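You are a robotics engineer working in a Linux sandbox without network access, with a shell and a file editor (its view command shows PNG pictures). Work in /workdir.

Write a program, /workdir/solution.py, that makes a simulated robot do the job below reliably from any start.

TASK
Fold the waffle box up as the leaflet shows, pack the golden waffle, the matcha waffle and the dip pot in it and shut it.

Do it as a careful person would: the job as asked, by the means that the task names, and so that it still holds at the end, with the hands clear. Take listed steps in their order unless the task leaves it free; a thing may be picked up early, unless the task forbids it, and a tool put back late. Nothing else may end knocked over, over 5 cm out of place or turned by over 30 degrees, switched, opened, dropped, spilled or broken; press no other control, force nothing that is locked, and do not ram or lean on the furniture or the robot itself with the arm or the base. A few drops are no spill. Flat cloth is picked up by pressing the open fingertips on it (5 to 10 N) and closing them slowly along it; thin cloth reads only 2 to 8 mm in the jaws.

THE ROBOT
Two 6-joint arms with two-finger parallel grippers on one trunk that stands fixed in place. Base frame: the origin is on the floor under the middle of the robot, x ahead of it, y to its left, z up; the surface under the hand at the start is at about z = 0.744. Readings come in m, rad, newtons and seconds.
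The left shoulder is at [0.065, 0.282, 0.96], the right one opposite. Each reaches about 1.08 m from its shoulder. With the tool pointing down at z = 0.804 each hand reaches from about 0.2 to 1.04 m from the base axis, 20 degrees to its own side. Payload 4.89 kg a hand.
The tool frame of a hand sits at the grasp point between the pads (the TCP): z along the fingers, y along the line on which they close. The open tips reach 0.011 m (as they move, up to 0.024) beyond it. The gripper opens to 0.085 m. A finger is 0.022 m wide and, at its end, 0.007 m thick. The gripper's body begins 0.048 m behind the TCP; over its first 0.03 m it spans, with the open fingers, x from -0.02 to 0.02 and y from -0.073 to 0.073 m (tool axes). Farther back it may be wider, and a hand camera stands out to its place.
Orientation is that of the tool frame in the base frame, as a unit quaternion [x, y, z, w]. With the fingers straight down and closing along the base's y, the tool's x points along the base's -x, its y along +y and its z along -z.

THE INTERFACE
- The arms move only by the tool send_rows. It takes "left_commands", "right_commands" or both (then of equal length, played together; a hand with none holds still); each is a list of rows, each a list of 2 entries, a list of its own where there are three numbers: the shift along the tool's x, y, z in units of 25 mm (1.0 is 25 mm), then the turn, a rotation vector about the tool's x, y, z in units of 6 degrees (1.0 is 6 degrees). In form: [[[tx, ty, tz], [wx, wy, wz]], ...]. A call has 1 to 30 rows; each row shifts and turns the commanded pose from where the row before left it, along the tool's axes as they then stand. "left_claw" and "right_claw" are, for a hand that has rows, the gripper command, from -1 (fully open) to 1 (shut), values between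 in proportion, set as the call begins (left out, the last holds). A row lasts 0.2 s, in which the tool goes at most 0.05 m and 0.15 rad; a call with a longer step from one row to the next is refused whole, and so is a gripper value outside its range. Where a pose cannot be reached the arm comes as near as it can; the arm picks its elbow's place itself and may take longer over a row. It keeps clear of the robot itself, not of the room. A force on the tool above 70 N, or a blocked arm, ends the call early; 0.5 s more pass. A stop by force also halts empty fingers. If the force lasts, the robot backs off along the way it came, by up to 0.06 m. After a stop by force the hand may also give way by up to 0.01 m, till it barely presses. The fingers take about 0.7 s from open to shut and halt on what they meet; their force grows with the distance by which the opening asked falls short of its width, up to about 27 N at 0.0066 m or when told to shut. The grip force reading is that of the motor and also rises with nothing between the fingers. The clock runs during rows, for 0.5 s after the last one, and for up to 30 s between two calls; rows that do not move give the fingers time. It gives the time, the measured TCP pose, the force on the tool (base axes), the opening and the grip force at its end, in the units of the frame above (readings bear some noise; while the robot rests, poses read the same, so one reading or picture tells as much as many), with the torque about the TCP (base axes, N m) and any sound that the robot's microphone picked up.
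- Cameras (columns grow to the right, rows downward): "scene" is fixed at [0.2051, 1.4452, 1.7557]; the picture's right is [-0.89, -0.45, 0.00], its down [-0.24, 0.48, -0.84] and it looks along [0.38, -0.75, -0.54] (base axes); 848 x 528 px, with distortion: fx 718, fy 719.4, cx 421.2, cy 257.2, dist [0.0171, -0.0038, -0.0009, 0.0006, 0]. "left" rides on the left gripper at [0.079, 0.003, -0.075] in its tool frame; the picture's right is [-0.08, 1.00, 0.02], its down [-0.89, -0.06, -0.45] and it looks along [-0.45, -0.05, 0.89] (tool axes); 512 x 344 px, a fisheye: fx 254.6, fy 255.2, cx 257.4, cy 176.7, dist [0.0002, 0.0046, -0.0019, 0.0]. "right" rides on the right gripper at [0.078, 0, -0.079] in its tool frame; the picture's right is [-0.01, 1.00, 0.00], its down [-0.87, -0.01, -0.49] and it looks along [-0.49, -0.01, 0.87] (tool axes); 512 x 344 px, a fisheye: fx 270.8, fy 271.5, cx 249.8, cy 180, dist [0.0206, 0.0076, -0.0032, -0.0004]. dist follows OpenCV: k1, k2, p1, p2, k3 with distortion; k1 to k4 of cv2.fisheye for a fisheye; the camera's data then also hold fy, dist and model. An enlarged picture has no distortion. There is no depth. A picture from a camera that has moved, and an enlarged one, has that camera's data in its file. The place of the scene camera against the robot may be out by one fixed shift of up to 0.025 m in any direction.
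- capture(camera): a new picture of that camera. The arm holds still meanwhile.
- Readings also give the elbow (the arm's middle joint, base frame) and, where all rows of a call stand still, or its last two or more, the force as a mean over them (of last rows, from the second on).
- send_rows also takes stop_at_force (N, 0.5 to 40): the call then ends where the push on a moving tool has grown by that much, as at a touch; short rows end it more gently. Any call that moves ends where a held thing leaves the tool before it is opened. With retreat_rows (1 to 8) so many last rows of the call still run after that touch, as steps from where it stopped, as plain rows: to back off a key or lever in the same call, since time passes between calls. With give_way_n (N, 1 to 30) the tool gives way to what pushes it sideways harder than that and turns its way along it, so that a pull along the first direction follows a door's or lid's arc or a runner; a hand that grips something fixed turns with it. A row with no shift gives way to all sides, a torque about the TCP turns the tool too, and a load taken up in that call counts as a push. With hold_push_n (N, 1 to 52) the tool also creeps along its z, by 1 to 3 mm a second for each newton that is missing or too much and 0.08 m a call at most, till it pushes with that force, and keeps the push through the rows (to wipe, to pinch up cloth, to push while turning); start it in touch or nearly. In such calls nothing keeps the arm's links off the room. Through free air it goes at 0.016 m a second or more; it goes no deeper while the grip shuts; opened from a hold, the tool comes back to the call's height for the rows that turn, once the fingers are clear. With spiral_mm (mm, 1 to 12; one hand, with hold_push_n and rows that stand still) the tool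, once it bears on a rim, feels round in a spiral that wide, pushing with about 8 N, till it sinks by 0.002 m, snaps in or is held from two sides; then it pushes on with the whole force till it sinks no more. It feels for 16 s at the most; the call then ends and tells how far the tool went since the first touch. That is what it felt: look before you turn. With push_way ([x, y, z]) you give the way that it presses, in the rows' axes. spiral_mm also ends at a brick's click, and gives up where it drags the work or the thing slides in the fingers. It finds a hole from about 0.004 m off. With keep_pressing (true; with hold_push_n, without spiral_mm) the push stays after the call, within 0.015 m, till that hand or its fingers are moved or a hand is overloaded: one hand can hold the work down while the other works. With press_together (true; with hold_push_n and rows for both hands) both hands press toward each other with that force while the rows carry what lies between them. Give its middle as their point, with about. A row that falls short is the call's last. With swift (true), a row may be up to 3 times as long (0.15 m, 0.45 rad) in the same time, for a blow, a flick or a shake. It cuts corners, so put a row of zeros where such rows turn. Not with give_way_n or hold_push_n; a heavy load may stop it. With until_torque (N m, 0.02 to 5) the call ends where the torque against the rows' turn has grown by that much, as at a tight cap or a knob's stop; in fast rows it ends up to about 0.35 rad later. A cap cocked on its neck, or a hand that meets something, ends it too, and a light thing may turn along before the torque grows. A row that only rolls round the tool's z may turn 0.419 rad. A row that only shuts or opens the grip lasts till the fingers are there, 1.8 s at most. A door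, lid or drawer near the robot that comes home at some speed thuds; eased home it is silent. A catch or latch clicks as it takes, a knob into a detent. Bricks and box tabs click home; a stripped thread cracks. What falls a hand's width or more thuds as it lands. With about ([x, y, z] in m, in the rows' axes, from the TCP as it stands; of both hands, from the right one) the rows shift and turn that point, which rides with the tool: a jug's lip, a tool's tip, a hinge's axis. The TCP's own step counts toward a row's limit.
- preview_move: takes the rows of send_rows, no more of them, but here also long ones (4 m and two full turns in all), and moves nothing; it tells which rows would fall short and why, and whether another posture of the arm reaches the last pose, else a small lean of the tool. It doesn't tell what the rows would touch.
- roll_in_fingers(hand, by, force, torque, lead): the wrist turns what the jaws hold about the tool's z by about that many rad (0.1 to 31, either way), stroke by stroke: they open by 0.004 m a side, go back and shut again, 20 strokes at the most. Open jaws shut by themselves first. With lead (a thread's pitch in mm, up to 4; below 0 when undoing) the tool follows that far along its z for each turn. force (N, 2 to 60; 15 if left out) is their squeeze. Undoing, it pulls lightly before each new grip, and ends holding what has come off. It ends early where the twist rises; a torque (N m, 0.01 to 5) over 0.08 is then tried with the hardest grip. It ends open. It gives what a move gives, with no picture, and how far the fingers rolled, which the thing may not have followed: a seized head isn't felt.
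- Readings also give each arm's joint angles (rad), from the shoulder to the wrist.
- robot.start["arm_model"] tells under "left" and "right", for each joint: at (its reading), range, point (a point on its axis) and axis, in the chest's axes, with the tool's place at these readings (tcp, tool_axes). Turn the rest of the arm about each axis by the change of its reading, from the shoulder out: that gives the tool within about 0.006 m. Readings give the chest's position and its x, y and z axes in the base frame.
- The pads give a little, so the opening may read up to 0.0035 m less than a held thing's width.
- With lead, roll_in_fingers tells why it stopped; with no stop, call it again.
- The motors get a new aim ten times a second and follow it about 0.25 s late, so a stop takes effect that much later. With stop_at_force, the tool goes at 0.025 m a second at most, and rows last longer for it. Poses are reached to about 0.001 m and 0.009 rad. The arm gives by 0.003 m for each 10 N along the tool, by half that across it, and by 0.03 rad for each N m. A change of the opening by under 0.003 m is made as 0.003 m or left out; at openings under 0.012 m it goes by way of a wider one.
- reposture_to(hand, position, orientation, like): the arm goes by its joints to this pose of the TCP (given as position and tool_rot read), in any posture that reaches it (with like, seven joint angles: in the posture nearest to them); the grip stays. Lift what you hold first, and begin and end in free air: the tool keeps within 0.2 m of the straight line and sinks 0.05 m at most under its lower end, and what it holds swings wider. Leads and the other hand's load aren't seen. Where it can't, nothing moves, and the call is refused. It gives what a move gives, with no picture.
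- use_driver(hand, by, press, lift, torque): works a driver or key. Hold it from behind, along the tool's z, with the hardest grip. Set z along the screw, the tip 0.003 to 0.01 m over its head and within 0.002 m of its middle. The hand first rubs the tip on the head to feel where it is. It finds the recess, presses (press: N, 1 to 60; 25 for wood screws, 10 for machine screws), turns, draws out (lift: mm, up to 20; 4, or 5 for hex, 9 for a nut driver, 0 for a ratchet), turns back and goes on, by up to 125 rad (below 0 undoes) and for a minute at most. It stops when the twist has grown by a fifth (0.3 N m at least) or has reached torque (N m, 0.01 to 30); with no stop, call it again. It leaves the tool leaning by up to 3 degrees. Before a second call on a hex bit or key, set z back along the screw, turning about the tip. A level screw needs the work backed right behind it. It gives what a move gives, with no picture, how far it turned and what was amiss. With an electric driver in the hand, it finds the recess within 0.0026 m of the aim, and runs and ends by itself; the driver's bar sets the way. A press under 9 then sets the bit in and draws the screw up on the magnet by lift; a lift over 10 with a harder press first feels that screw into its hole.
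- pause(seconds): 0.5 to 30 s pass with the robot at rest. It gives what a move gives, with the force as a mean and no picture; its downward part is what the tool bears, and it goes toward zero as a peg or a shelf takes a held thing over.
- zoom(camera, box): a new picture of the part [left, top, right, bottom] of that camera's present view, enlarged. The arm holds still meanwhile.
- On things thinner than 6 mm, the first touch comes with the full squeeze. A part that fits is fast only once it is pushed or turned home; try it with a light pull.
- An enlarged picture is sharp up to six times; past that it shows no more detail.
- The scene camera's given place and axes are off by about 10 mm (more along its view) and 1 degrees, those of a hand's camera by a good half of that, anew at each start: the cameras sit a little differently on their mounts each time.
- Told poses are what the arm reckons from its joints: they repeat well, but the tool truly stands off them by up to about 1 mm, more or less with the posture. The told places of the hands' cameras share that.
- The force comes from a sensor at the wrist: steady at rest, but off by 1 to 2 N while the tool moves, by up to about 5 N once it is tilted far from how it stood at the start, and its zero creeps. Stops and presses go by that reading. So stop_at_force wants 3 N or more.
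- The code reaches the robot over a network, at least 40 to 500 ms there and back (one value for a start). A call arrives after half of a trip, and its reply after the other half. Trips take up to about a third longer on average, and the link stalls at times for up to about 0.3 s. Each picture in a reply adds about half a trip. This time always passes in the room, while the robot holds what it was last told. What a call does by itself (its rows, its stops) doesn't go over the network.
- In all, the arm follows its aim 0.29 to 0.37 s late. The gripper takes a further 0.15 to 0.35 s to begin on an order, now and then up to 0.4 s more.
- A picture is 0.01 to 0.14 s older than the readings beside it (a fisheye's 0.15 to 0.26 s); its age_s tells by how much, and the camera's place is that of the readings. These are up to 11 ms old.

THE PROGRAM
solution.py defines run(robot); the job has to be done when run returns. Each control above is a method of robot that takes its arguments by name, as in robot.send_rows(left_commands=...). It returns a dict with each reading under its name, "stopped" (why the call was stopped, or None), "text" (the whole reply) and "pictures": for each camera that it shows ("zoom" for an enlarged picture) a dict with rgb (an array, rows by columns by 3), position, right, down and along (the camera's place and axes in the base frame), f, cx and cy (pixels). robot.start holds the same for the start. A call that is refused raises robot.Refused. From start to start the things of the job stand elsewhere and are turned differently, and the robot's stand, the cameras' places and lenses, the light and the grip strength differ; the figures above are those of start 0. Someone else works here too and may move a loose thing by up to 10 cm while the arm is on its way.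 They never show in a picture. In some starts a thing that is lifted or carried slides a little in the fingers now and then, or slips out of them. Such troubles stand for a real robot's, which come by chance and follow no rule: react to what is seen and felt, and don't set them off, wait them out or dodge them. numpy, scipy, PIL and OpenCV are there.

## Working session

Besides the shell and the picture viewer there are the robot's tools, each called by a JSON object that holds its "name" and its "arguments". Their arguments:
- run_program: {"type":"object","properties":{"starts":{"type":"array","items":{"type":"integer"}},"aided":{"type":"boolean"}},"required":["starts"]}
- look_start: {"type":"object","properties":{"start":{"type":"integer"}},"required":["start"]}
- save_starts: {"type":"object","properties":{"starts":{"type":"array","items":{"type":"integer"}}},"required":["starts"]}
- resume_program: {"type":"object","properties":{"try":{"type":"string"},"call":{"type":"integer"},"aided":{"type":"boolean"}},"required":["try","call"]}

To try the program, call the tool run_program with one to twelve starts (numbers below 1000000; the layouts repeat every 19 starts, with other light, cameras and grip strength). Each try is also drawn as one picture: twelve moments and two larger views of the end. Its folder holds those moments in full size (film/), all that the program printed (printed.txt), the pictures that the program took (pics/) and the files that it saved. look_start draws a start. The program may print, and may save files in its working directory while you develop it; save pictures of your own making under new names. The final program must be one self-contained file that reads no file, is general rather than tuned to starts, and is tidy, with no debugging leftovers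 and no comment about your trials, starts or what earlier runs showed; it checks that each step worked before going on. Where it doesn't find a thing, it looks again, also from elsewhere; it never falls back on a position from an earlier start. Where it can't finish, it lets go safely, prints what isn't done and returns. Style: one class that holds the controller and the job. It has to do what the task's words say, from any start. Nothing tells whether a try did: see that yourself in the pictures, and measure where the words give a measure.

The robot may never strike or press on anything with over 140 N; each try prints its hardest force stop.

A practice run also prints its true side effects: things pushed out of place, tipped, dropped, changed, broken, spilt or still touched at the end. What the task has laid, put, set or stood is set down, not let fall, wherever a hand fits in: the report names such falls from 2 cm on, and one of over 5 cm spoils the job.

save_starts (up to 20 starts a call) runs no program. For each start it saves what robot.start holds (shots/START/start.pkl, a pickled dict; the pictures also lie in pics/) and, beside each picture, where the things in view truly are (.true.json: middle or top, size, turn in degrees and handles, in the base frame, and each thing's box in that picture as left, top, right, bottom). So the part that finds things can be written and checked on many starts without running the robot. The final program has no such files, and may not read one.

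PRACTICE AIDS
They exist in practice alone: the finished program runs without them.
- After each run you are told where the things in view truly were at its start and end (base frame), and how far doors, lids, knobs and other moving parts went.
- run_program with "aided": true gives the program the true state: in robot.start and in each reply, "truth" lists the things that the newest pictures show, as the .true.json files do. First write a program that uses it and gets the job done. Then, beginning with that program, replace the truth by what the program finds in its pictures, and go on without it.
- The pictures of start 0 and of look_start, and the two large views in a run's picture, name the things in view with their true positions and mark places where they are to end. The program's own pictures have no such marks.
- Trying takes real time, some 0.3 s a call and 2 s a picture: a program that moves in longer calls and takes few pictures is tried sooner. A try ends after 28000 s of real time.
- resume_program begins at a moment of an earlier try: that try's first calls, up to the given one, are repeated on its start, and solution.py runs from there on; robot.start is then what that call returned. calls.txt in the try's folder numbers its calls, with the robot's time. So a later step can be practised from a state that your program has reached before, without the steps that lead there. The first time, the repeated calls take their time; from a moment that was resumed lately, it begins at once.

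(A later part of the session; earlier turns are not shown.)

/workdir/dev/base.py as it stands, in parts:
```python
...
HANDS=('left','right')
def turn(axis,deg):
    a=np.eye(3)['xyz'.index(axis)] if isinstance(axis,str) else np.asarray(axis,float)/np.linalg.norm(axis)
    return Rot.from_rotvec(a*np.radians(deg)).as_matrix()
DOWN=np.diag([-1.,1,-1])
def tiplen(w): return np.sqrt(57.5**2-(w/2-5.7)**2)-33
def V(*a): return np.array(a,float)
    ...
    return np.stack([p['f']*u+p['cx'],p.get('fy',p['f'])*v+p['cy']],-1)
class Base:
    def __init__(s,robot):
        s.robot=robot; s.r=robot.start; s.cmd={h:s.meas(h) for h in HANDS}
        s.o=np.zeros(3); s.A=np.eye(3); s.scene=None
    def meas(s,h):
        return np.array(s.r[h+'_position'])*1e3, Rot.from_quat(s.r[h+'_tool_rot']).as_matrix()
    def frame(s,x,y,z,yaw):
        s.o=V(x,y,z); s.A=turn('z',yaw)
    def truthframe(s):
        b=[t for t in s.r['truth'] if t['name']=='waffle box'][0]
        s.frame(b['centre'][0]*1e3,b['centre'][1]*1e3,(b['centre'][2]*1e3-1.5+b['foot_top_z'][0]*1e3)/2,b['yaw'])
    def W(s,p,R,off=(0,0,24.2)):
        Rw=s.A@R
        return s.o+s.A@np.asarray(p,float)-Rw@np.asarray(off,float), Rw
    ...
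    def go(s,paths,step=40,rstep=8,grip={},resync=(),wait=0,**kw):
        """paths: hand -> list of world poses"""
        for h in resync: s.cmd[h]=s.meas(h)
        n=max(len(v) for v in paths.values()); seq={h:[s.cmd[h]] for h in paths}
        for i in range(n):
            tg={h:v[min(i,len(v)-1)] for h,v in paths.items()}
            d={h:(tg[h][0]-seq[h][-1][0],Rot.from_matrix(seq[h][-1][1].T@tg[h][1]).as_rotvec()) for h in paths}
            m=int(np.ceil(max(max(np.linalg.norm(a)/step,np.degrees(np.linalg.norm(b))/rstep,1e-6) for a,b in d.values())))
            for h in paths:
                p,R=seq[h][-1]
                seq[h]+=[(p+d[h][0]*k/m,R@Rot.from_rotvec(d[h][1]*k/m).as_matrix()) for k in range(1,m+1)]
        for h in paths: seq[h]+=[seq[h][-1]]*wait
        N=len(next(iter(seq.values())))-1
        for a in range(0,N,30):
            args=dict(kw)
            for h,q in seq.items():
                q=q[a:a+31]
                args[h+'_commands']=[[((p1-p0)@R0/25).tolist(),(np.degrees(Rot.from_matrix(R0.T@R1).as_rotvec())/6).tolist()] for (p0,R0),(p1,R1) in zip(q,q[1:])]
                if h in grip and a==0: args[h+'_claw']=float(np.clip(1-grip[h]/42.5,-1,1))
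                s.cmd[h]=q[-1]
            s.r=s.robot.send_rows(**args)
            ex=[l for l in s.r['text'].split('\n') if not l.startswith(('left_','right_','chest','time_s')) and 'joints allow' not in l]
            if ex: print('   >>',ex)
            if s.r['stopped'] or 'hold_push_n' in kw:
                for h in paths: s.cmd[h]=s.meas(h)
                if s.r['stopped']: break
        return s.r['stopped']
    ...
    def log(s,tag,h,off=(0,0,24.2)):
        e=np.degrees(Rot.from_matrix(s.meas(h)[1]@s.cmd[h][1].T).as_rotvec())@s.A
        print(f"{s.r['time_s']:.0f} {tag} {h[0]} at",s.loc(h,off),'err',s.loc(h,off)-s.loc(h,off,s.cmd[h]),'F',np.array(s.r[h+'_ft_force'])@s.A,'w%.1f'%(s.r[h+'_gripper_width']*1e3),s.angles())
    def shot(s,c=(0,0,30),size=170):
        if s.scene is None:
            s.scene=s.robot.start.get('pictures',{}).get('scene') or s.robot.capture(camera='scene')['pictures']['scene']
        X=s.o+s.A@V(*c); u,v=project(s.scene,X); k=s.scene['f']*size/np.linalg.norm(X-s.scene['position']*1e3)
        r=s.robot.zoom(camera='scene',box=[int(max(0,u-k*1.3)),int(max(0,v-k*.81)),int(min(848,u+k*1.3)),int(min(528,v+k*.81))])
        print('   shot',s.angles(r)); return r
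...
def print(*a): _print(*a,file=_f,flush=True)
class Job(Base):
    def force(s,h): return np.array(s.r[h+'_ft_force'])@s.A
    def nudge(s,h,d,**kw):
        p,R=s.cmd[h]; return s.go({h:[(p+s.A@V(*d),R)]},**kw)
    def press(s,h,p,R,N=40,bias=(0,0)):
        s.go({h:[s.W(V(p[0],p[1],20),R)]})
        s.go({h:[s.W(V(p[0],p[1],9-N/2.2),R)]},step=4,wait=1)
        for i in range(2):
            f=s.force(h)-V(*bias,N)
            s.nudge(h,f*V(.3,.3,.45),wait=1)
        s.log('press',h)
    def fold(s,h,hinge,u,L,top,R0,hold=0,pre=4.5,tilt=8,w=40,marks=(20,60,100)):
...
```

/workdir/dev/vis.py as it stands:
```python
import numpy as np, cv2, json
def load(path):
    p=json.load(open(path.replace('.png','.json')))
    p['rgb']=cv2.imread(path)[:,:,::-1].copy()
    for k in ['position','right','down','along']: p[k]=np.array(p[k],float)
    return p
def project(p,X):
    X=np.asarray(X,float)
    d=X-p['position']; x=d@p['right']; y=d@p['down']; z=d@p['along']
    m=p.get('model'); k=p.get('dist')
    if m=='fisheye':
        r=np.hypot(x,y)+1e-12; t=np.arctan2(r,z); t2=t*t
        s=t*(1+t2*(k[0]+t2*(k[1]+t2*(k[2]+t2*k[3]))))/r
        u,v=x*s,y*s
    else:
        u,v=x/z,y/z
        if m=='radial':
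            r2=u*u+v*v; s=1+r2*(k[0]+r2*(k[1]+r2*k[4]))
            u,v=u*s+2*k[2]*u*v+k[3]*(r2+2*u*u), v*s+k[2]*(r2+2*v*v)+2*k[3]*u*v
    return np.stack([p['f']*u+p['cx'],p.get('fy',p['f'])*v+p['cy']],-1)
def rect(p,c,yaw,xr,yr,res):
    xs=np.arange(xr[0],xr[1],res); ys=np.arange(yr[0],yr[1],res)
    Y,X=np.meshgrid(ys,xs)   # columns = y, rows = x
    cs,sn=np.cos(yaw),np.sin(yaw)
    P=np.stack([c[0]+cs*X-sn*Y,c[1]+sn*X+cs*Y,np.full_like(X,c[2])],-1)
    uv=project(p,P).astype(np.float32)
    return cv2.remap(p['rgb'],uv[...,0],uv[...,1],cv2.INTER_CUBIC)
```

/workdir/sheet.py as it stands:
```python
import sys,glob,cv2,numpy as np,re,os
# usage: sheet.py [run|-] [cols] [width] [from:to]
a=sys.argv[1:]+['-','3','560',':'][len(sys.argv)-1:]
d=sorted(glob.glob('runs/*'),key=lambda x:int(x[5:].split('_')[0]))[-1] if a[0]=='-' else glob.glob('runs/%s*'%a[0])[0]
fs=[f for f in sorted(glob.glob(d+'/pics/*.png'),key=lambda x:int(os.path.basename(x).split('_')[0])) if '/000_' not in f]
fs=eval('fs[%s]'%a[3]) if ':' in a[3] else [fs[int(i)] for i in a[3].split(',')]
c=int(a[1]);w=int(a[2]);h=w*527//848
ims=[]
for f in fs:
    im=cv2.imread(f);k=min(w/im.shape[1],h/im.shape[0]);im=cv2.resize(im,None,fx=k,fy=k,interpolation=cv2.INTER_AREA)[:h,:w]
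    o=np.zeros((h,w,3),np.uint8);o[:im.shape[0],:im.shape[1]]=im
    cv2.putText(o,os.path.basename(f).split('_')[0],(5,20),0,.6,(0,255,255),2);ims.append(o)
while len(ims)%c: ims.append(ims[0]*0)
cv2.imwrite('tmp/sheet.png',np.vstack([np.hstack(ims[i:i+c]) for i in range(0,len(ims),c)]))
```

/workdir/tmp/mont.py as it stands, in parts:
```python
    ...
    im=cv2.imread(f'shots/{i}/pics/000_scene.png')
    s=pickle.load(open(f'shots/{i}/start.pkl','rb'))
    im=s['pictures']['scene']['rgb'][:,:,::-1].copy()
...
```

```bash
cd /workdir
python3 - <<'EOF'
s=open('dev/base.py').read()
s=s.replace("""        s.go({h:[s.W(V(p[0],p[1],9-N/2.2),R)]},step=4,wait=1)
""","""        q=s.meas(h)[0]-V(60,420 if h=='left' else -420,0); q[2]=0; q=q@s.A/np.linalg.norm(q)
        z=3+11*abs(R[2,0])+7*abs(R[2,1])
        s.go({h:[s.W(V(*p,z),R),s.W(V(*p,z-N/2.2)-q*N/2.2*.18,R)]},step=4,wait=1)
""")
s+='''    def release(s,h,up=90):
        p,R=s.meas(h); R=s.cmd[h][1]
        s.go({h:[(p+V(0,0,3),R)]},step=8)
        s.nudge(h,(0,0,up))
    def ear(s,h,sx,sy,R0,top=148,hold=6,r=45,z=17):
        def at(a,gap=0,z=z):
            t=np.radians(a); e=V(-sx*np.sin(t),sy*np.cos(t),0); n=V(sx*np.cos(t),sy*np.sin(t),0)
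            R=turn(np.cross(V(0,0,1),n),10)@R0
            return s.W(V(sx*94,sy*73.3,z)+e*r+n*(1.5+gap+11*abs(n@R0[:,0])+7*abs(n@R0[:,1])),R)
        s.go({h:[at(0,18,85),at(0,18)]},grip={h:0})
        s.go({h:[at(a) for a in range(0,91,15)]},wait=1); s.log('ear90',h)
        s.go({h:[at(a) for a in np.linspace(100,top,5)]},wait=1); s.log('eartop',h)
        s.shot((sx*70,sy*50,30),100)
        s.robot.pause(seconds=hold)
        s.go({h:[at(a) for a in [130,110,90,70]]+[at(70,0,85)]}); s.log('earrel',h)
'''
open('dev/base.py','w').write(s)
EOF
cat > dev/e1.py <<'EOF'
def run(robot):
    s=Job(robot); s.truthframe()
    L,R='left','right'
    if abs(s.o[0]-760)<3:
        cam=robot.start['pictures']['scene']['position']*1e3
        s.frame(0,0,0,0); P=V(600,330,1000); d=P+V(0,0,50)-cam; d/=np.linalg.norm(d)
        z=V(0,0,-1); z=z-d*(z@d); z/=np.linalg.norm(z)
        R1=np.stack([np.cross(-d,z),-d,z],1)
        for Rr,w in [(R1,85),(R1@turn('z',-90),85),(R1@turn('z',-90),0)]:
            s.go({L:[(P,Rr)]},grip={L:w},wait=5); r=s.shot(P-z*70,130); print(s.meas(L)[0],s.r['left_tool_rot'].tolist() if hasattr(s.r['left_tool_rot'],'tolist') else s.r['left_tool_rot'])
        return
    RH=turn('x',40)@turn('z',90)@DOWN; RF=turn('z',-90)@DOWN; RFR=turn('z',90)@DOWN
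    s.go({R:[s.W((0,-30,90),RH)],L:[s.W((-160,15,90),RF)]},grip={L:40,R:0})
    s.press(R,(0,-30),RH)
    for sx in (-1,1):
        arc=s.fold(L,(sx*91.5,30),(sx,0),52,139,RF,hold=15,marks=(20,60,100))
        s.go({L:[arc(a,51) for a in [130,110,90,70,60]]}); s.log('rel',L)
        s.go({L:[s.W((sx*100,110,110),RF),s.W((-100,110,110),RF) if sx>0 else s.W((100,110,110),RF)]})
    s.shot()
    for sx in (-1,1): s.ear(L,sx,1,RF)
    s.release(R)
    LH=turn('x',-35)@RF
    s.go({R:[s.W((-100,-120,100),RFR)],L:[s.W((0,30,100),LH)]})
    s.press(L,(0,30),LH)
    for sx in (-1,1): s.ear(R,sx,-1,RFR)
    s.go({R:[s.W((0,-160,100),DOWN)]},grip={R:40})
    s.shot()
EOF
cat dev/base.py dev/e1.py > solution.py
```

```text
(no output)
```

{"name": "run_program", "arguments": {"starts": [11,2], "aided": true}}

```text
start 11: the program ran to its end; ended at 12 s after 6 calls; force stops 0; side effects: none; picture: runs/010_start11/film.png
truly, at the start (base frame, m): waffle box middle [0.76, 0.197, 0.735], turned 12.0 degrees; golden waffle middle [0.673, -0.162, 0.743], turned 104.0 degrees; waffle box inside top [0.76, 0.199, 0.736], turned 12.0 degrees; matcha waffle middle [0.763, -0.077, 0.743], turned 111.0 degrees; dip pot middle [1.067, -0.292, 0.745], turned -13.0 degrees; waffle box left back ear middle [0.624, 0.274, 0.735], turned to 0.0 degrees (shut 90.0, open 0.0); waffle box left lid wing middle [0.614, 0.376, 0.735], turned to 0.0 degrees (shut 90.0, open 0.0); waffle box left side middle [0.645, 0.173, 0.735], turned to -0.0 degrees (shut 90.0, open 0.0); waffle box back wall middle [0.74, 0.298, 0.735], turned to -0.0 degrees (shut 90.0, open 0.0); waffle box left front ear middle [0.666, 0.073, 0.735], turned to -0.0 degrees (shut 90.0, open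 0.0); waffle box lid middle [0.72, 0.394, 0.735], turned to 0.0 degrees (shut 90.0, open 0.0); waffle box lid flap middle [0.701, 0.486, 0.735], turned to 0.0 degrees (shut 90.0, open 0.0)
truly, at the end (base frame, m): waffle box middle [0.76, 0.197, 0.735], turned 12.0 degrees; golden waffle middle [0.673, -0.162, 0.743], turned 104.0 degrees; waffle box inside top [0.76, 0.199, 0.736], turned 12.0 degrees; matcha waffle middle [0.763, -0.077, 0.743], turned 111.0 degrees; dip pot middle [1.067, -0.292, 0.745], turned -13.0 degrees; waffle box left lid wing middle [0.614, 0.376, 0.735], turned to 0.0 degrees (shut 90.0, open 0.0); waffle box left back ear middle [0.624, 0.274, 0.735], turned to 0.0 degrees (shut 90.0, open 0.0); waffle box lid middle [0.72, 0.394, 0.735], turned to 0.0 degrees (shut 90.0, open 0.0); waffle box back wall middle [0.74, 0.298, 0.735], turned to -0.0 degrees (shut 90.0, open 0.0); waffle box left side middle [0.645, 0.173, 0.735], turned to -0.0 degrees (shut 90.0, open 0.0); waffle box lid flap middle [0.701, 0.486, 0.735], turned to 0.0 degrees (shut 90.0, open 0.0); waffle box right lid wing middle [0.824, 0.419, 0.735], turned to 0.0 degrees (shut 90.0, open 0.0); waffle box right back ear middle [0.855, 0.321, 0.735], turned to 0.0 degrees (shut 90.0, open 0.0); waffle box left front ear middle [0.666, 0.073, 0.735], turned to -0.0 degrees (shut 90.0, open 0.0); waffle box front wall middle [0.781, 0.096, 0.735], turned to -0.0 degrees (shut 90.0, open 0.0); waffle box right side middle [0.876, 0.221, 0.735], turned to -0.0 degrees (shut 90.0, open 0.0)
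truly, parts that move: waffle box left back ear turns from 90 (shut) to 0 (open) degrees: 0 at the start, 0 to 0 on the way, 0 at the end; waffle box left lid wing turns from 90 (shut) to 0 (open) degrees: 0 at the start, 0 to 0 on the way, 0 at the end; waffle box left side turns from 90 (shut) to 0 (open) degrees: -0 at the start, -0 to -0 on the way, -0 at the end; waffle box back wall turns from 90 (shut) to 0 (open) degrees: -0 at the start, -0 to -0 on the way, -0 at the end; waffle box left front ear turns from 90 (shut) to 0 (open) degrees: -0 at the start, -0 to -0 on the way, -0 at the end; waffle box lid turns from 90 (shut) to 0 (open) degrees: 0 at the start, 0 to 0 on the way, 0 at the end; waffle box lid flap turns from 90 (shut) to 0 (open) degrees: 0 at the start, 0 to 0 on the way, 0 at the end; waffle box right lid wing turns from 90 (shut) to 0 (open) degrees: 0 at the start, 0 to 0 on the way, 0 at the end

start 2: the program ran to its end; ended at 160 s after 57 calls; force stops 0; side effects: the hand isn't clear of waffle box; picture: runs/010_start2/film.png
truly, at the start (base frame, m): waffle box middle [0.812, 0.155, 0.75], turned 7.0 degrees; golden waffle middle [1.043, 0.084, 0.758], turned -103.0 degrees; waffle box inside top [0.812, 0.157, 0.751], turned 7.0 degrees; matcha waffle middle [0.925, -0.134, 0.758], turned -170.0 degrees; dip pot middle [1.045, -0.147, 0.76], turned 116.0 degrees; waffle box left back ear middle [0.683, 0.243, 0.75], turned to 0.0 degrees (shut 90.0, open 0.0); waffle box left lid wing middle [0.681, 0.346, 0.75], turned to 0.0 degrees (shut 90.0, open 0.0); waffle box left side middle [0.695, 0.141, 0.75], turned to -0.0 degrees (shut 90.0, open 0.0); waffle box back wall middle [0.8, 0.258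, 0.75], turned to -0.0 degrees (shut 90.0, open 0.0); waffle box lid middle [0.788, 0.355, 0.75], turned to 0.0 degrees (shut 90.0, open 0.0); waffle box lid flap middle [0.777, 0.448, 0.75], turned to 0.0 degrees (shut 90.0, open 0.0); waffle box left front ear middle [0.707, 0.039, 0.75], turned to -0.0 degrees (shut 90.0, open 0.0); waffle box right lid wing middle [0.894, 0.371, 0.75], turned to 0.0 degrees (shut 90.0, open 0.0); waffle box right back ear middle [0.917, 0.271, 0.75], turned to 0.0 degrees (shut 90.0, open 0.0); waffle box front wall middle [0.824, 0.053, 0.75], turned to -0.0 degrees (shut 90.0, open 0.0); waffle box right side middle [0.929, 0.169, 0.75], turned to -0.0 degrees (shut 90.0, open 0.0)
truly, at the end (base frame, m): waffle box middle [0.862, 0.201, 0.75], turned 15.0 degrees; golden waffle middle [1.045, 0.085, 0.758], turned -105.0 degrees; waffle box inside top [0.862, 0.202, 0.751], turned 15.0 degrees; matcha waffle middle [0.925, -0.134, 0.758], turned -170.0 degrees; dip pot middle [1.045, -0.147, 0.76], turned 116.0 degrees; waffle box left side middle [0.77, 0.176, 0.776], turned to 80.9 degrees (shut 90.0, open 0.0); waffle box left back ear middle [0.743, 0.275, 0.776], turned to -1.1 degrees (shut 90.0, open 0.0); waffle box back wall middle [0.836, 0.301, 0.75], turned to -0.1 degrees (shut 90.0, open 0.0); waffle box left front ear middle [0.796, 0.077, 0.776], turned to 1.4 degrees (shut 90.0, open 0.0); waffle box front wall middle [0.888, 0.101, 0.75], turned to 0.1 degrees (shut 90.0, open 0.0); waffle box left lid wing middle [0.707, 0.371, 0.75], turned to 0.0 degrees (shut 90.0, open 0.0); waffle box lid middle [0.811, 0.395, 0.75], turned to 0.1 degrees (shut 90.0, open 0.0); waffle box wall top middle [0.896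, 0.072, 0.75], turned to 0.0 degrees (shut 90.0, open 0.0); waffle box right side middle [0.977, 0.231, 0.75], turned to 0.0 degrees (shut 90.0, open 0.0); waffle box right back ear middle [0.95, 0.33, 0.75], turned to 0.0 degrees (shut 90.0, open 0.0); waffle box inner wall middle [0.903, 0.043, 0.75], turned to 0.0 degrees (shut 90.0, open 0.0)
truly, parts that move: waffle box left back ear turns from 90 (shut) to 0 (open) degrees: 0 at the start, -2.9 to 0 on the way, -1.1 at the end; waffle box left lid wing turns from 90 (shut) to 0 (open) degrees: 0 at the start, 0 to 0 on the way, 0 at the end; waffle box left side turns from 90 (shut) to 0 (open) degrees: -0 at the start, -0 to 136 on the way, 80.9 at the end; waffle box back wall turns from 90 (shut) to 0 (open) degrees: -0 at the start, -0.1 to -0 on the way, -0.1 at the end; waffle box lid turns from 90 (shut) to 0 (open) degrees: 0 at the start, 0 to 0.1 on the way, 0.1 at the end; waffle box lid flap turns from 90 (shut) to 0 (open) degrees: 0 at the start, 0 to 0 on the way, 0 at the end; waffle box left front ear turns from 90 (shut) to 0 (open) degrees: -0 at the start, -3 to 1.6 on the way, 1.4 at the end; waffle box right lid wing turns from 90 (shut) to 0 (open) degrees: 0 at the start, 0 to 0 on the way, 0 at the end
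```

```bash
cd /workdir; cat runs/010_start11/log.txt; cat runs/010_start2/log.txt | sed 's/ at \[[^]]*\]//'; python3 sheet.py 010_start2 3 520
cat > tmp/g.py <<'EOF'
import sys,glob,re; sys.path.insert(0,'dev')
from vis import *
from scipy.spatial.transform import Rotation as Rot
L=[l for l in open('runs/010_start11/log.txt') if l.startswith('[')]
fs=sorted(glob.glob('runs/010_start11/pics/*zoom.png')); ims=[]
for i,(l,f) in enumerate(zip(L,fs)):
    v=[float(x) for x in re.findall(r'-?\d+\.?\d*',l)]; P=np.array(v[:3])/1e3; R=Rot.from_quat(v[3:]).as_matrix()
    a,b=np.meshgrid(np.arange(-110,110,.5),np.arange(-180,40,.5))
    X=P+(a[...,None]*R[:,0 if i==0 else 1]+b[...,None]*R[:,2])/1e3
    p=load(f); uv=project(p,X).astype(np.float32); im=cv2.remap(p['rgb'],uv[...,0],uv[...,1],cv2.INTER_CUBIC)[:,:,::-1].copy()
    im=(255*(im/255)**.6).astype(np.uint8)
    for x in range(-100,101,20):
        for z in range(-180,41,20): cv2.circle(im,((x+110)*2,(z+180)*2),2 if x==0 or z==0 else 1,(0,0,255),-1)
    ims.append(im)
cv2.imwrite('tmp/g.png',np.hstack(ims))
EOF
python3 tmp/g.py
```

```text
   shot box[760. 197. 735.] y12 t0
[600.1 330.5 999.6] [-0.171, 0.933, 0.31, -0.057]
   shot box[760. 197. 735.] y12 t0
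[600.  330.6 999.5] [0.779, -0.541, -0.26, -0.179]
   shot box[760. 197. 735.] y12 t0
[599.9 330.7 999.9] [0.78, -0.54, -0.26, -0.179]
10 press r err [ 3.7  1.8 25.1] F [-2.6  0.  40.3] w0.0 box[0.  0.  1.7] y7 t0
15 edge l err [-3.3  0.3  0.6] F [-8.7  1.8  2.6] w41.2 box[0.  0.  1.7] y7 t0
18 a20 l err [-4.2  0.3 -1.2] F [-11.8   1.8  -0.8] w41.6 box[0.  0.  1.7] y7 t0 LS=16.5
20 a60 l err [-2.8  0.3  2.9] F [-8.9  0.8  6.7] w41.2 box[0.  0.  1.7] y7 t0 LS=57
23 a100 l err [-0.1 -0.3  1.2] F [-2.2  0.7  2.6] w40.3 box[0.  0.  1.7] y7 t0 LS=99.1
26 a139 l err [ 0.2 -0.4  2.7] F [-1.7 -0.8  4.9] w40.3 box[0.  0.  1.7] y7 t0 LS=135.7 LBE=-2.2 LFE=-2.3
43 rel l err [0.  0.4 0.5] F [-0.1  0.4  0.3] w40.3 box[0.  0.  1.7] y7 t0 LS=80.8 LBE=-1.2 LFE=-1.2
   >> ['left hand out of reach, approached as far as the arm can: row 3 (row 3: joint 3 at its end (1 is at the shoulder); short by 0.025 m and 0.035 rad)']
50 edge l err [-8.  21.7 72.6] F [ 0.4  0.2 -0.4] w40.3 box[0.  0.  1.7] y7 t0 LS=80.8 LFE=-1.2 LBE=-1.2
53 a20 l err [-8.5 21.9 72.1] F [-0.1  0.3 -0.3] w40.3 box[0.  0.  1.7] y7 t0 LS=80.8 LFE=-1.2 LBE=-1.2
56 a60 l err [-9.4 22.1 70.7] F [ 0.1  0.3 -0.7] w40.3 box[0.  0.  1.7] y7 t0 LS=80.8 LFE=-1.2 LBE=-1.2
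58 a100 l err [-9.9 21.8 69.8] F [ 0.4  0.1 -0.2] w40.3 box[0.  0.  1.7] y7 t0 LS=80.8 LFE=-1.2 LBE=-1.2
61 a139 l err [-9.2 21.7 68.7] F [0.  0.1 0. ] w40.3 box[0.  0.  1.7] y7 t0 LS=80.8 LFE=-1.2 LBE=-1.2
78 rel l err [-9.7 21.9 69.9] F [ 0.   0.  -0.3] w40.3 box[0.  0.  1.7] y7 t0 LS=80.8 LFE=-1.2 LBE=-1.2
   shot box[0.  0.  1.7] y7 t0 LS=80.8 LFE=-1.2 LBE=-1.2
86 ear90 l err [-9.1 21.5 64.1] F [-0.2  0.7  0.8] w0.0 box[0.  0.  1.7] y7 t0 LBE=-1.2 LS=80.8 LFE=-1.2
88 eartop l err [-9.  21.6 64. ] F [-0.1  0.   0.2] w0.0 box[0.  0.  1.7] y7 t0 LBE=-1.2 LS=80.8 LFE=-1.2
   shot box[0.  0.  1.7] y7 t0 LBE=-1.2 LS=80.8 LFE=-1.2
97 earrel l err [-11.5  22.3  64.2] F [-0.1 -0.1  0.2] w0.0 box[0.  0.  1.7] y7 t0 LS=80.8 LFE=-1.1 LBE=-1.2
102 ear90 l err [-8.8 22.1 68.5] F [-0.2  0.1  0.7] w0.0 box[0.  0.  1.7] y7 t0 LS=80.8 LFE=-1.1
104 eartop l err [-8.8 21.6 68.8] F [-0.1  0.2  0.6] w0.0 box[-0.1 -1.   1.7] y7 t0 LS=80.8 LFE=-1.1 LBE=-1.1
   shot box[-0.1 -1.   1.7] y7 t0 LS=80.8 LFE=-1.1 LBE=-1.1
113 earrel l err [-11.4  22.5  68.7] F [-0.3  0.  -0.1] w0.0 box[-0.1 -1.   1.7] y7 t0 LS=80.8 LFE=-1.1 LBE=-1.1
125 press l err [-6.6 22.  66.2] F [-0.6 -0.   1.2] w0.0 box[-0.1 -1.   1.7] y7 t0 LBE=-1.1 LFE=-1.1 LS=80.8
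130 ear90 r err [-1.1 -0.6 -0.2] F [-0.4 -1.9 -0.4] w0.0 box[46.  13.5  1.7] y17 t0 LFE=1.6 LBE=-1.1 LS=82.2
132 eartop r err [-0.1 -0.1 -0.1] F [ 0.4 -0.8  1.4] w0.0 box[53.2 39.8  1.7] y14 t0 LFE=1.4 LS=80.8 LBE=-1.1
   shot box[53.2 39.8  1.7] y14 t0 LFE=1.4 LS=80.8 LBE=-1.1
141 earrel r err [-0.2 -0.5 -0.5] F [ 0.1 -0.9 -0.7] w0.0 box[55.2 39.6  1.7] y15 t0 LS=80.9 LBE=-1.1 LFE=1.4
   >> ['right hand out of reach, approached as far as the arm can: row 3 (row 3: joint 3 at its end (1 is at the shoulder); short by 0.03 m and 0.052 rad)']
145 ear90 r err [-100.     9.3   61.4] F [-0.1 -2.2 -1. ] w0.0 box[55.2 39.6  1.7] y15 t0 LS=80.9 LBE=-1.1 LFE=1.4
147 eartop r err [-100.     8.5   66.2] F [-0.7 -1.8 -0.8] w0.0 box[55.2 39.6  1.7] y15 t0 LS=80.9 LBE=-1.1 LFE=1.4
   shot box[55.2 39.6  1.7] y15 t0 LS=80.9 LBE=-1.1 LFE=1.4
156 earrel r err [-108.4    2.4   59.2] F [-0.6 -1.8 -1.5] w0.0 box[55.2 39.6  1.7] y15 t0 LS=80.9 LBE=-1.1 LFE=1.4
   shot box[55.2 39.6  1.7] y15 t0 LS=80.9 LBE=-1.1 LFE=1.4
```

View /workdir/tmp/sheet.png

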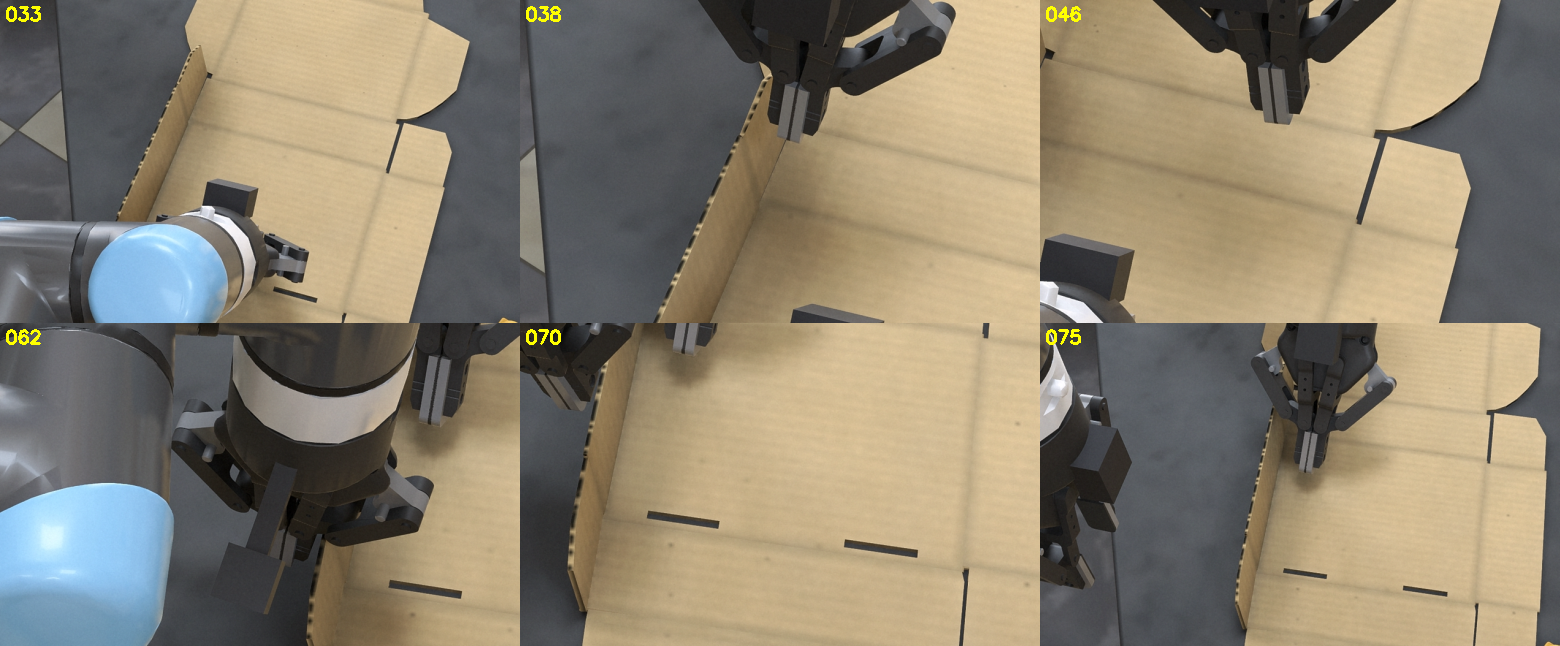

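View /workdir/tmp/g.png

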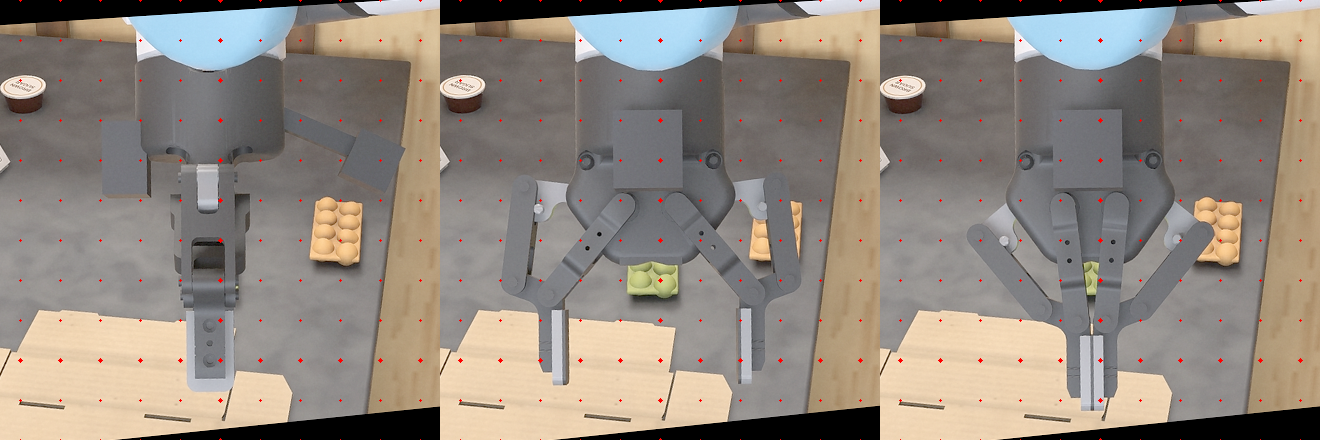

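```bash
cd /workdir
cat > tmp/top.py <<'EOF'
import sys,pickle; sys.path.insert(0,'dev')
from vis import *
ims=[]
for i in range(19):
    s=pickle.load(open(f'shots/{i}/start.pkl','rb'))
    b=[t for t in json.load(open(f'shots/{i}/pics/000_scene.true.json'))['things'] if t['name']=='waffle box'][0]
    res=.004
    im=rect(s['pictures']['scene'],[0,0,b['foot_top_z'][0]],0,(.3,1.4),(-.8,.9),res)[:,:,::-1].copy()
    for y,c in [(.42,(0,255,0)),(-.42,(0,0,255))]:
        cv2.circle(im,(int((y+.8)/res),int((.06-.3)/res)),int(.927/res),c,1)
    im=im[::-1,::-1].copy(); cv2.putText(im,str(i),(5,25),0,.8,(255,0,255),2); ims.append(im)
ims.append(ims[0]*0)
cv2.imwrite('tmp/top.png',np.vstack([np.hstack(ims[k:k+4]) for k in range(0,20,4)]))
EOF
python3 tmp/top.py
```

```text
(no output)
```

View /workdir/tmp/top.png

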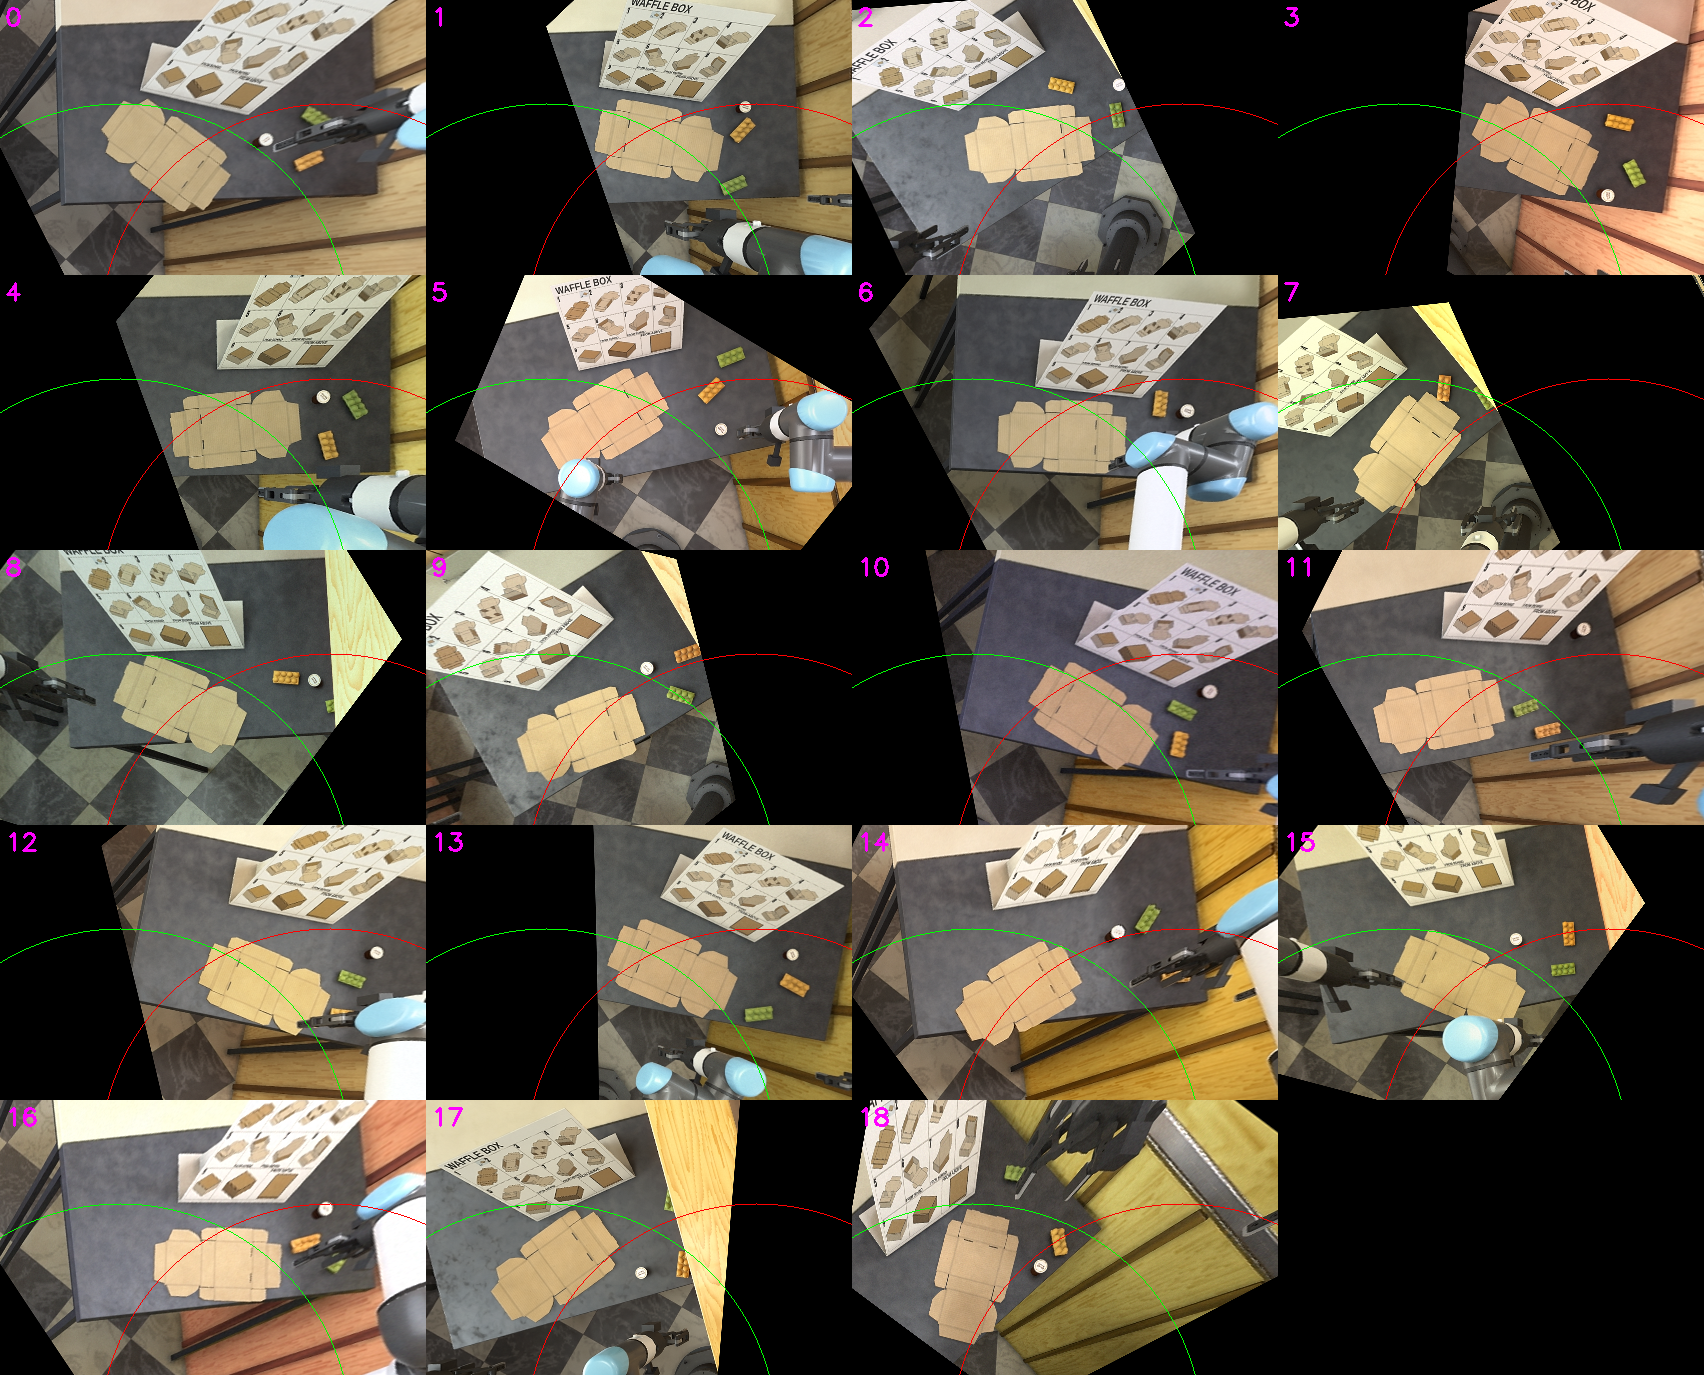

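```bash
cd /workdir
python3 - <<'EOF'
s=open('dev/base.py').read()
s=s.replace("class Base:",'''def arm(h,p,R,w=40):
    """reach margin, q6, spheres"""
    m=-1. if h=='left' else 1.; M=V(1,m,1)
    p=p*M; x,y,z=(R*M[:,None]).T
    B=V(60,-420,960); P6=p-242*z; v=P6-B; rho=np.hypot(v[0],v[1])
    q1=np.arctan2(v[1],v[0])-np.arcsin(134/rho); d=V(np.cos(q1),np.sin(q1),0); n=V(-d[1],d[0],0)
    a=np.cross(z,n); a/=np.linalg.norm(a)
    W2=P6-100*a; W1=W2-127*n; r=(W1-B)@d; hgt=W1[2]-960; D=np.hypot(r,hgt)
    el=np.arctan2(hgt,r)+np.arccos(np.clip((425**2+D*D-392**2)/(2*425*D),-1,1))
    E=B+425*(np.cos(el)*d+V(0,0,np.sin(el)))+7*n
    q6=np.degrees(np.arctan2(np.cross(-a,x)@z,-a@x))
    S=[]
    def cap(A,C,rad,k): S.extend(np.r_[A+(C-A)*t,rad] for t in np.linspace(0,1,k))
    cap(E,W1,42,14); cap(W1-20*n,W2,42,7); cap(W2-10*a,P6+10*a,42,6); cap(P6-20*z,p-130*z,41,7); cap(B+138*n,E+131*n,58,9)
    T=lambda a,b,c:p+a*x+b*y+c*z
    cap(T(0,-17,-80),T(0,17,-80),29,2); cap(T(-40,0,-112),T(-40,0,-95),21,2); cap(T(82,0,-99),T(82,0,-99),20,1); cap(T(55,0,-112),T(55,0,-112),12,1); cap(T(0,0,-112),T(0,0,-112),39,1)
    t=tiplen(w)
    for g in (-1,1):
        cap(T(0,g*(w/2+4),t-8),T(0,g*(w/2+6),t-36),12,3); cap(T(0,g*(w/2+20),t-51),T(0,g*(53+w*.08),t-90),17,3)
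    S=np.array(S); S[:,1]*=m
    return 816.8-D,q6,S
def gap(A,B): return (np.linalg.norm(A[:,None,:3]-B[None,:,:3],axis=2)-A[:,None,3]-B[None,:,3]).min()
class Base:''')
s=s.replace("        N=len(next(iter(seq.values())))-1\n","""        N=len(next(iter(seq.values())))-1
        ms=[]
        for k in range(N+1):
            A={h:arm(h,*(seq[h][k] if h in seq else s.meas(h)),grip.get(h,s.r[h+'_gripper_width']*1e3)) for h in HANDS}
            ms.append((min(A[h][0] for h in seq),gap(A['left'][2],A['right'][2]),175-max(abs(A[h][1]) for h in seq)))
        ms=np.min(ms,0)
        if ms.min()<10: print('   !! reach,gap,q6 margins',ms)
""")
s=s.replace("            if ex: print('   >>',ex)\n","""            if ex: print('   >>',[e[:150] for e in ex])
            if 'short by' in s.r['text']: raise RuntimeError('short')
""")
s=s.replace("        for i in range(2):\n            f=s.force(h)-V","        for i in range(0 if hasattr(s.robot,'dry') and s.robot.dry is True else 2):\n            f=s.force(h)-V")
s=s.replace("hasattr(s.robot,'dry') and s.robot.dry is True","'dry' in s.r")
open('dev/base.py','w').write(s)
EOF
cat > dry.py <<'EOF'
import sys,pickle,json,numpy as np,os
from scipy.spatial.transform import Rotation as Rot
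class Dry:
    def __init__(s,i):
        s.start=pickle.load(open(f'/workdir/shots/{i}/start.pkl','rb'))
        T={}
        for c in ['scene','left','right']:
            for t in json.load(open(f'/workdir/shots/{i}/pics/000_{c}.true.json'))['things']: T[t['name']]=t
        s.start['truth']=list(T.values()); s.start['dry']=1; s.r=dict(s.start)
    def send_rows(s,**k):
        r=dict(s.r)
        for h in ('left','right'):
            if h+'_commands' in k:
                p=np.array(r[h+'_position']); R=Rot.from_quat(r[h+'_tool_rot'])
                for t,w in k[h+'_commands']:
                    p=p+R.apply(t)*.025; R=R*Rot.from_rotvec(np.radians(6)*np.array(w))
                r[h+'_position']=p; r[h+'_tool_rot']=R.as_quat(); n=len(k[h+'_commands'])
                if h+'_claw' in k: r[h+'_gripper_width']=(1-k[h+'_claw'])*.0425
        r['time_s']+=n*.2+.8; s.r=r; return r
    def pause(s,seconds): s.r['time_s']+=seconds; return s.r
    def zoom(s,**k): return s.r
    def capture(s,**k): return s.r
os.chdir('/workdir/tmp'); g={}; exec(open('/workdir/solution.py').read(),g); g['run'](Dry(int(sys.argv[1])))
L=open('log.txt').read().split('\n')
for i,l in enumerate(L):
    if '!!' in l: print(l,' before:',next((x[:30] for x in L[i:] if '!!' not in x),''))
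print(L[-2][:40])
EOF
cat > dev/e1.py <<'EOF'
L,R='left','right'
RF=turn('z',-90)@DOWN; RFR=turn('z',90)@DOWN
def part1(s):
    RH=turn('x',40)@RFR
    s.go({R:[s.W((0,-30,90),RH)],L:[s.W((-160,50,90),RF)]},grip={L:40,R:0})
    s.press(R,(0,-30),RH)
    for sx in (-1,1):
        arc=s.fold(L,(sx*91.5,40),(sx,0),52,139,RF,hold=15,marks=(20,))
        s.go({L:[arc(a,51) for a in [130,110,90,70,60]]}); s.log('rel',L)
        s.go({L:[s.W((sx*100,40,90),RF),s.W((-100,110,90),RF) if sx>0 else s.W((100,50,90),RF)]})
    for sx in (-1,1): s.ear(L,sx,1,RF)
    s.release(R)
    RH=turn('z',-80)@turn('x',40)@RFR
    s.go({R:[s.W((0,-20,90),RH)]})
    s.press(R,(-10,-20),RH)
    s.ear(L,1,-1,turn('z',-130)@DOWN)
    s.go({L:[s.W((100,110,110),RF)]})
    s.release(R)
    LH=turn('x',-30)@RF
    s.go({R:[s.W((-100,-120,100),RFR)],L:[s.W((0,40,100),LH)]})
    s.press(L,(0,40),LH)
    s.ear(R,-1,-1,RFR)
    s.go({R:[s.W((0,-160,100),DOWN)]},grip={R:40})
    s.shot()
def run(robot):
    s=Job(robot); s.truthframe()
    part1(s)
EOF
cat dev/base.py dev/e1.py > solution.py; python3 dry.py 9
```

```text
   shot box[0.  0.  1.2] y20 t0
```

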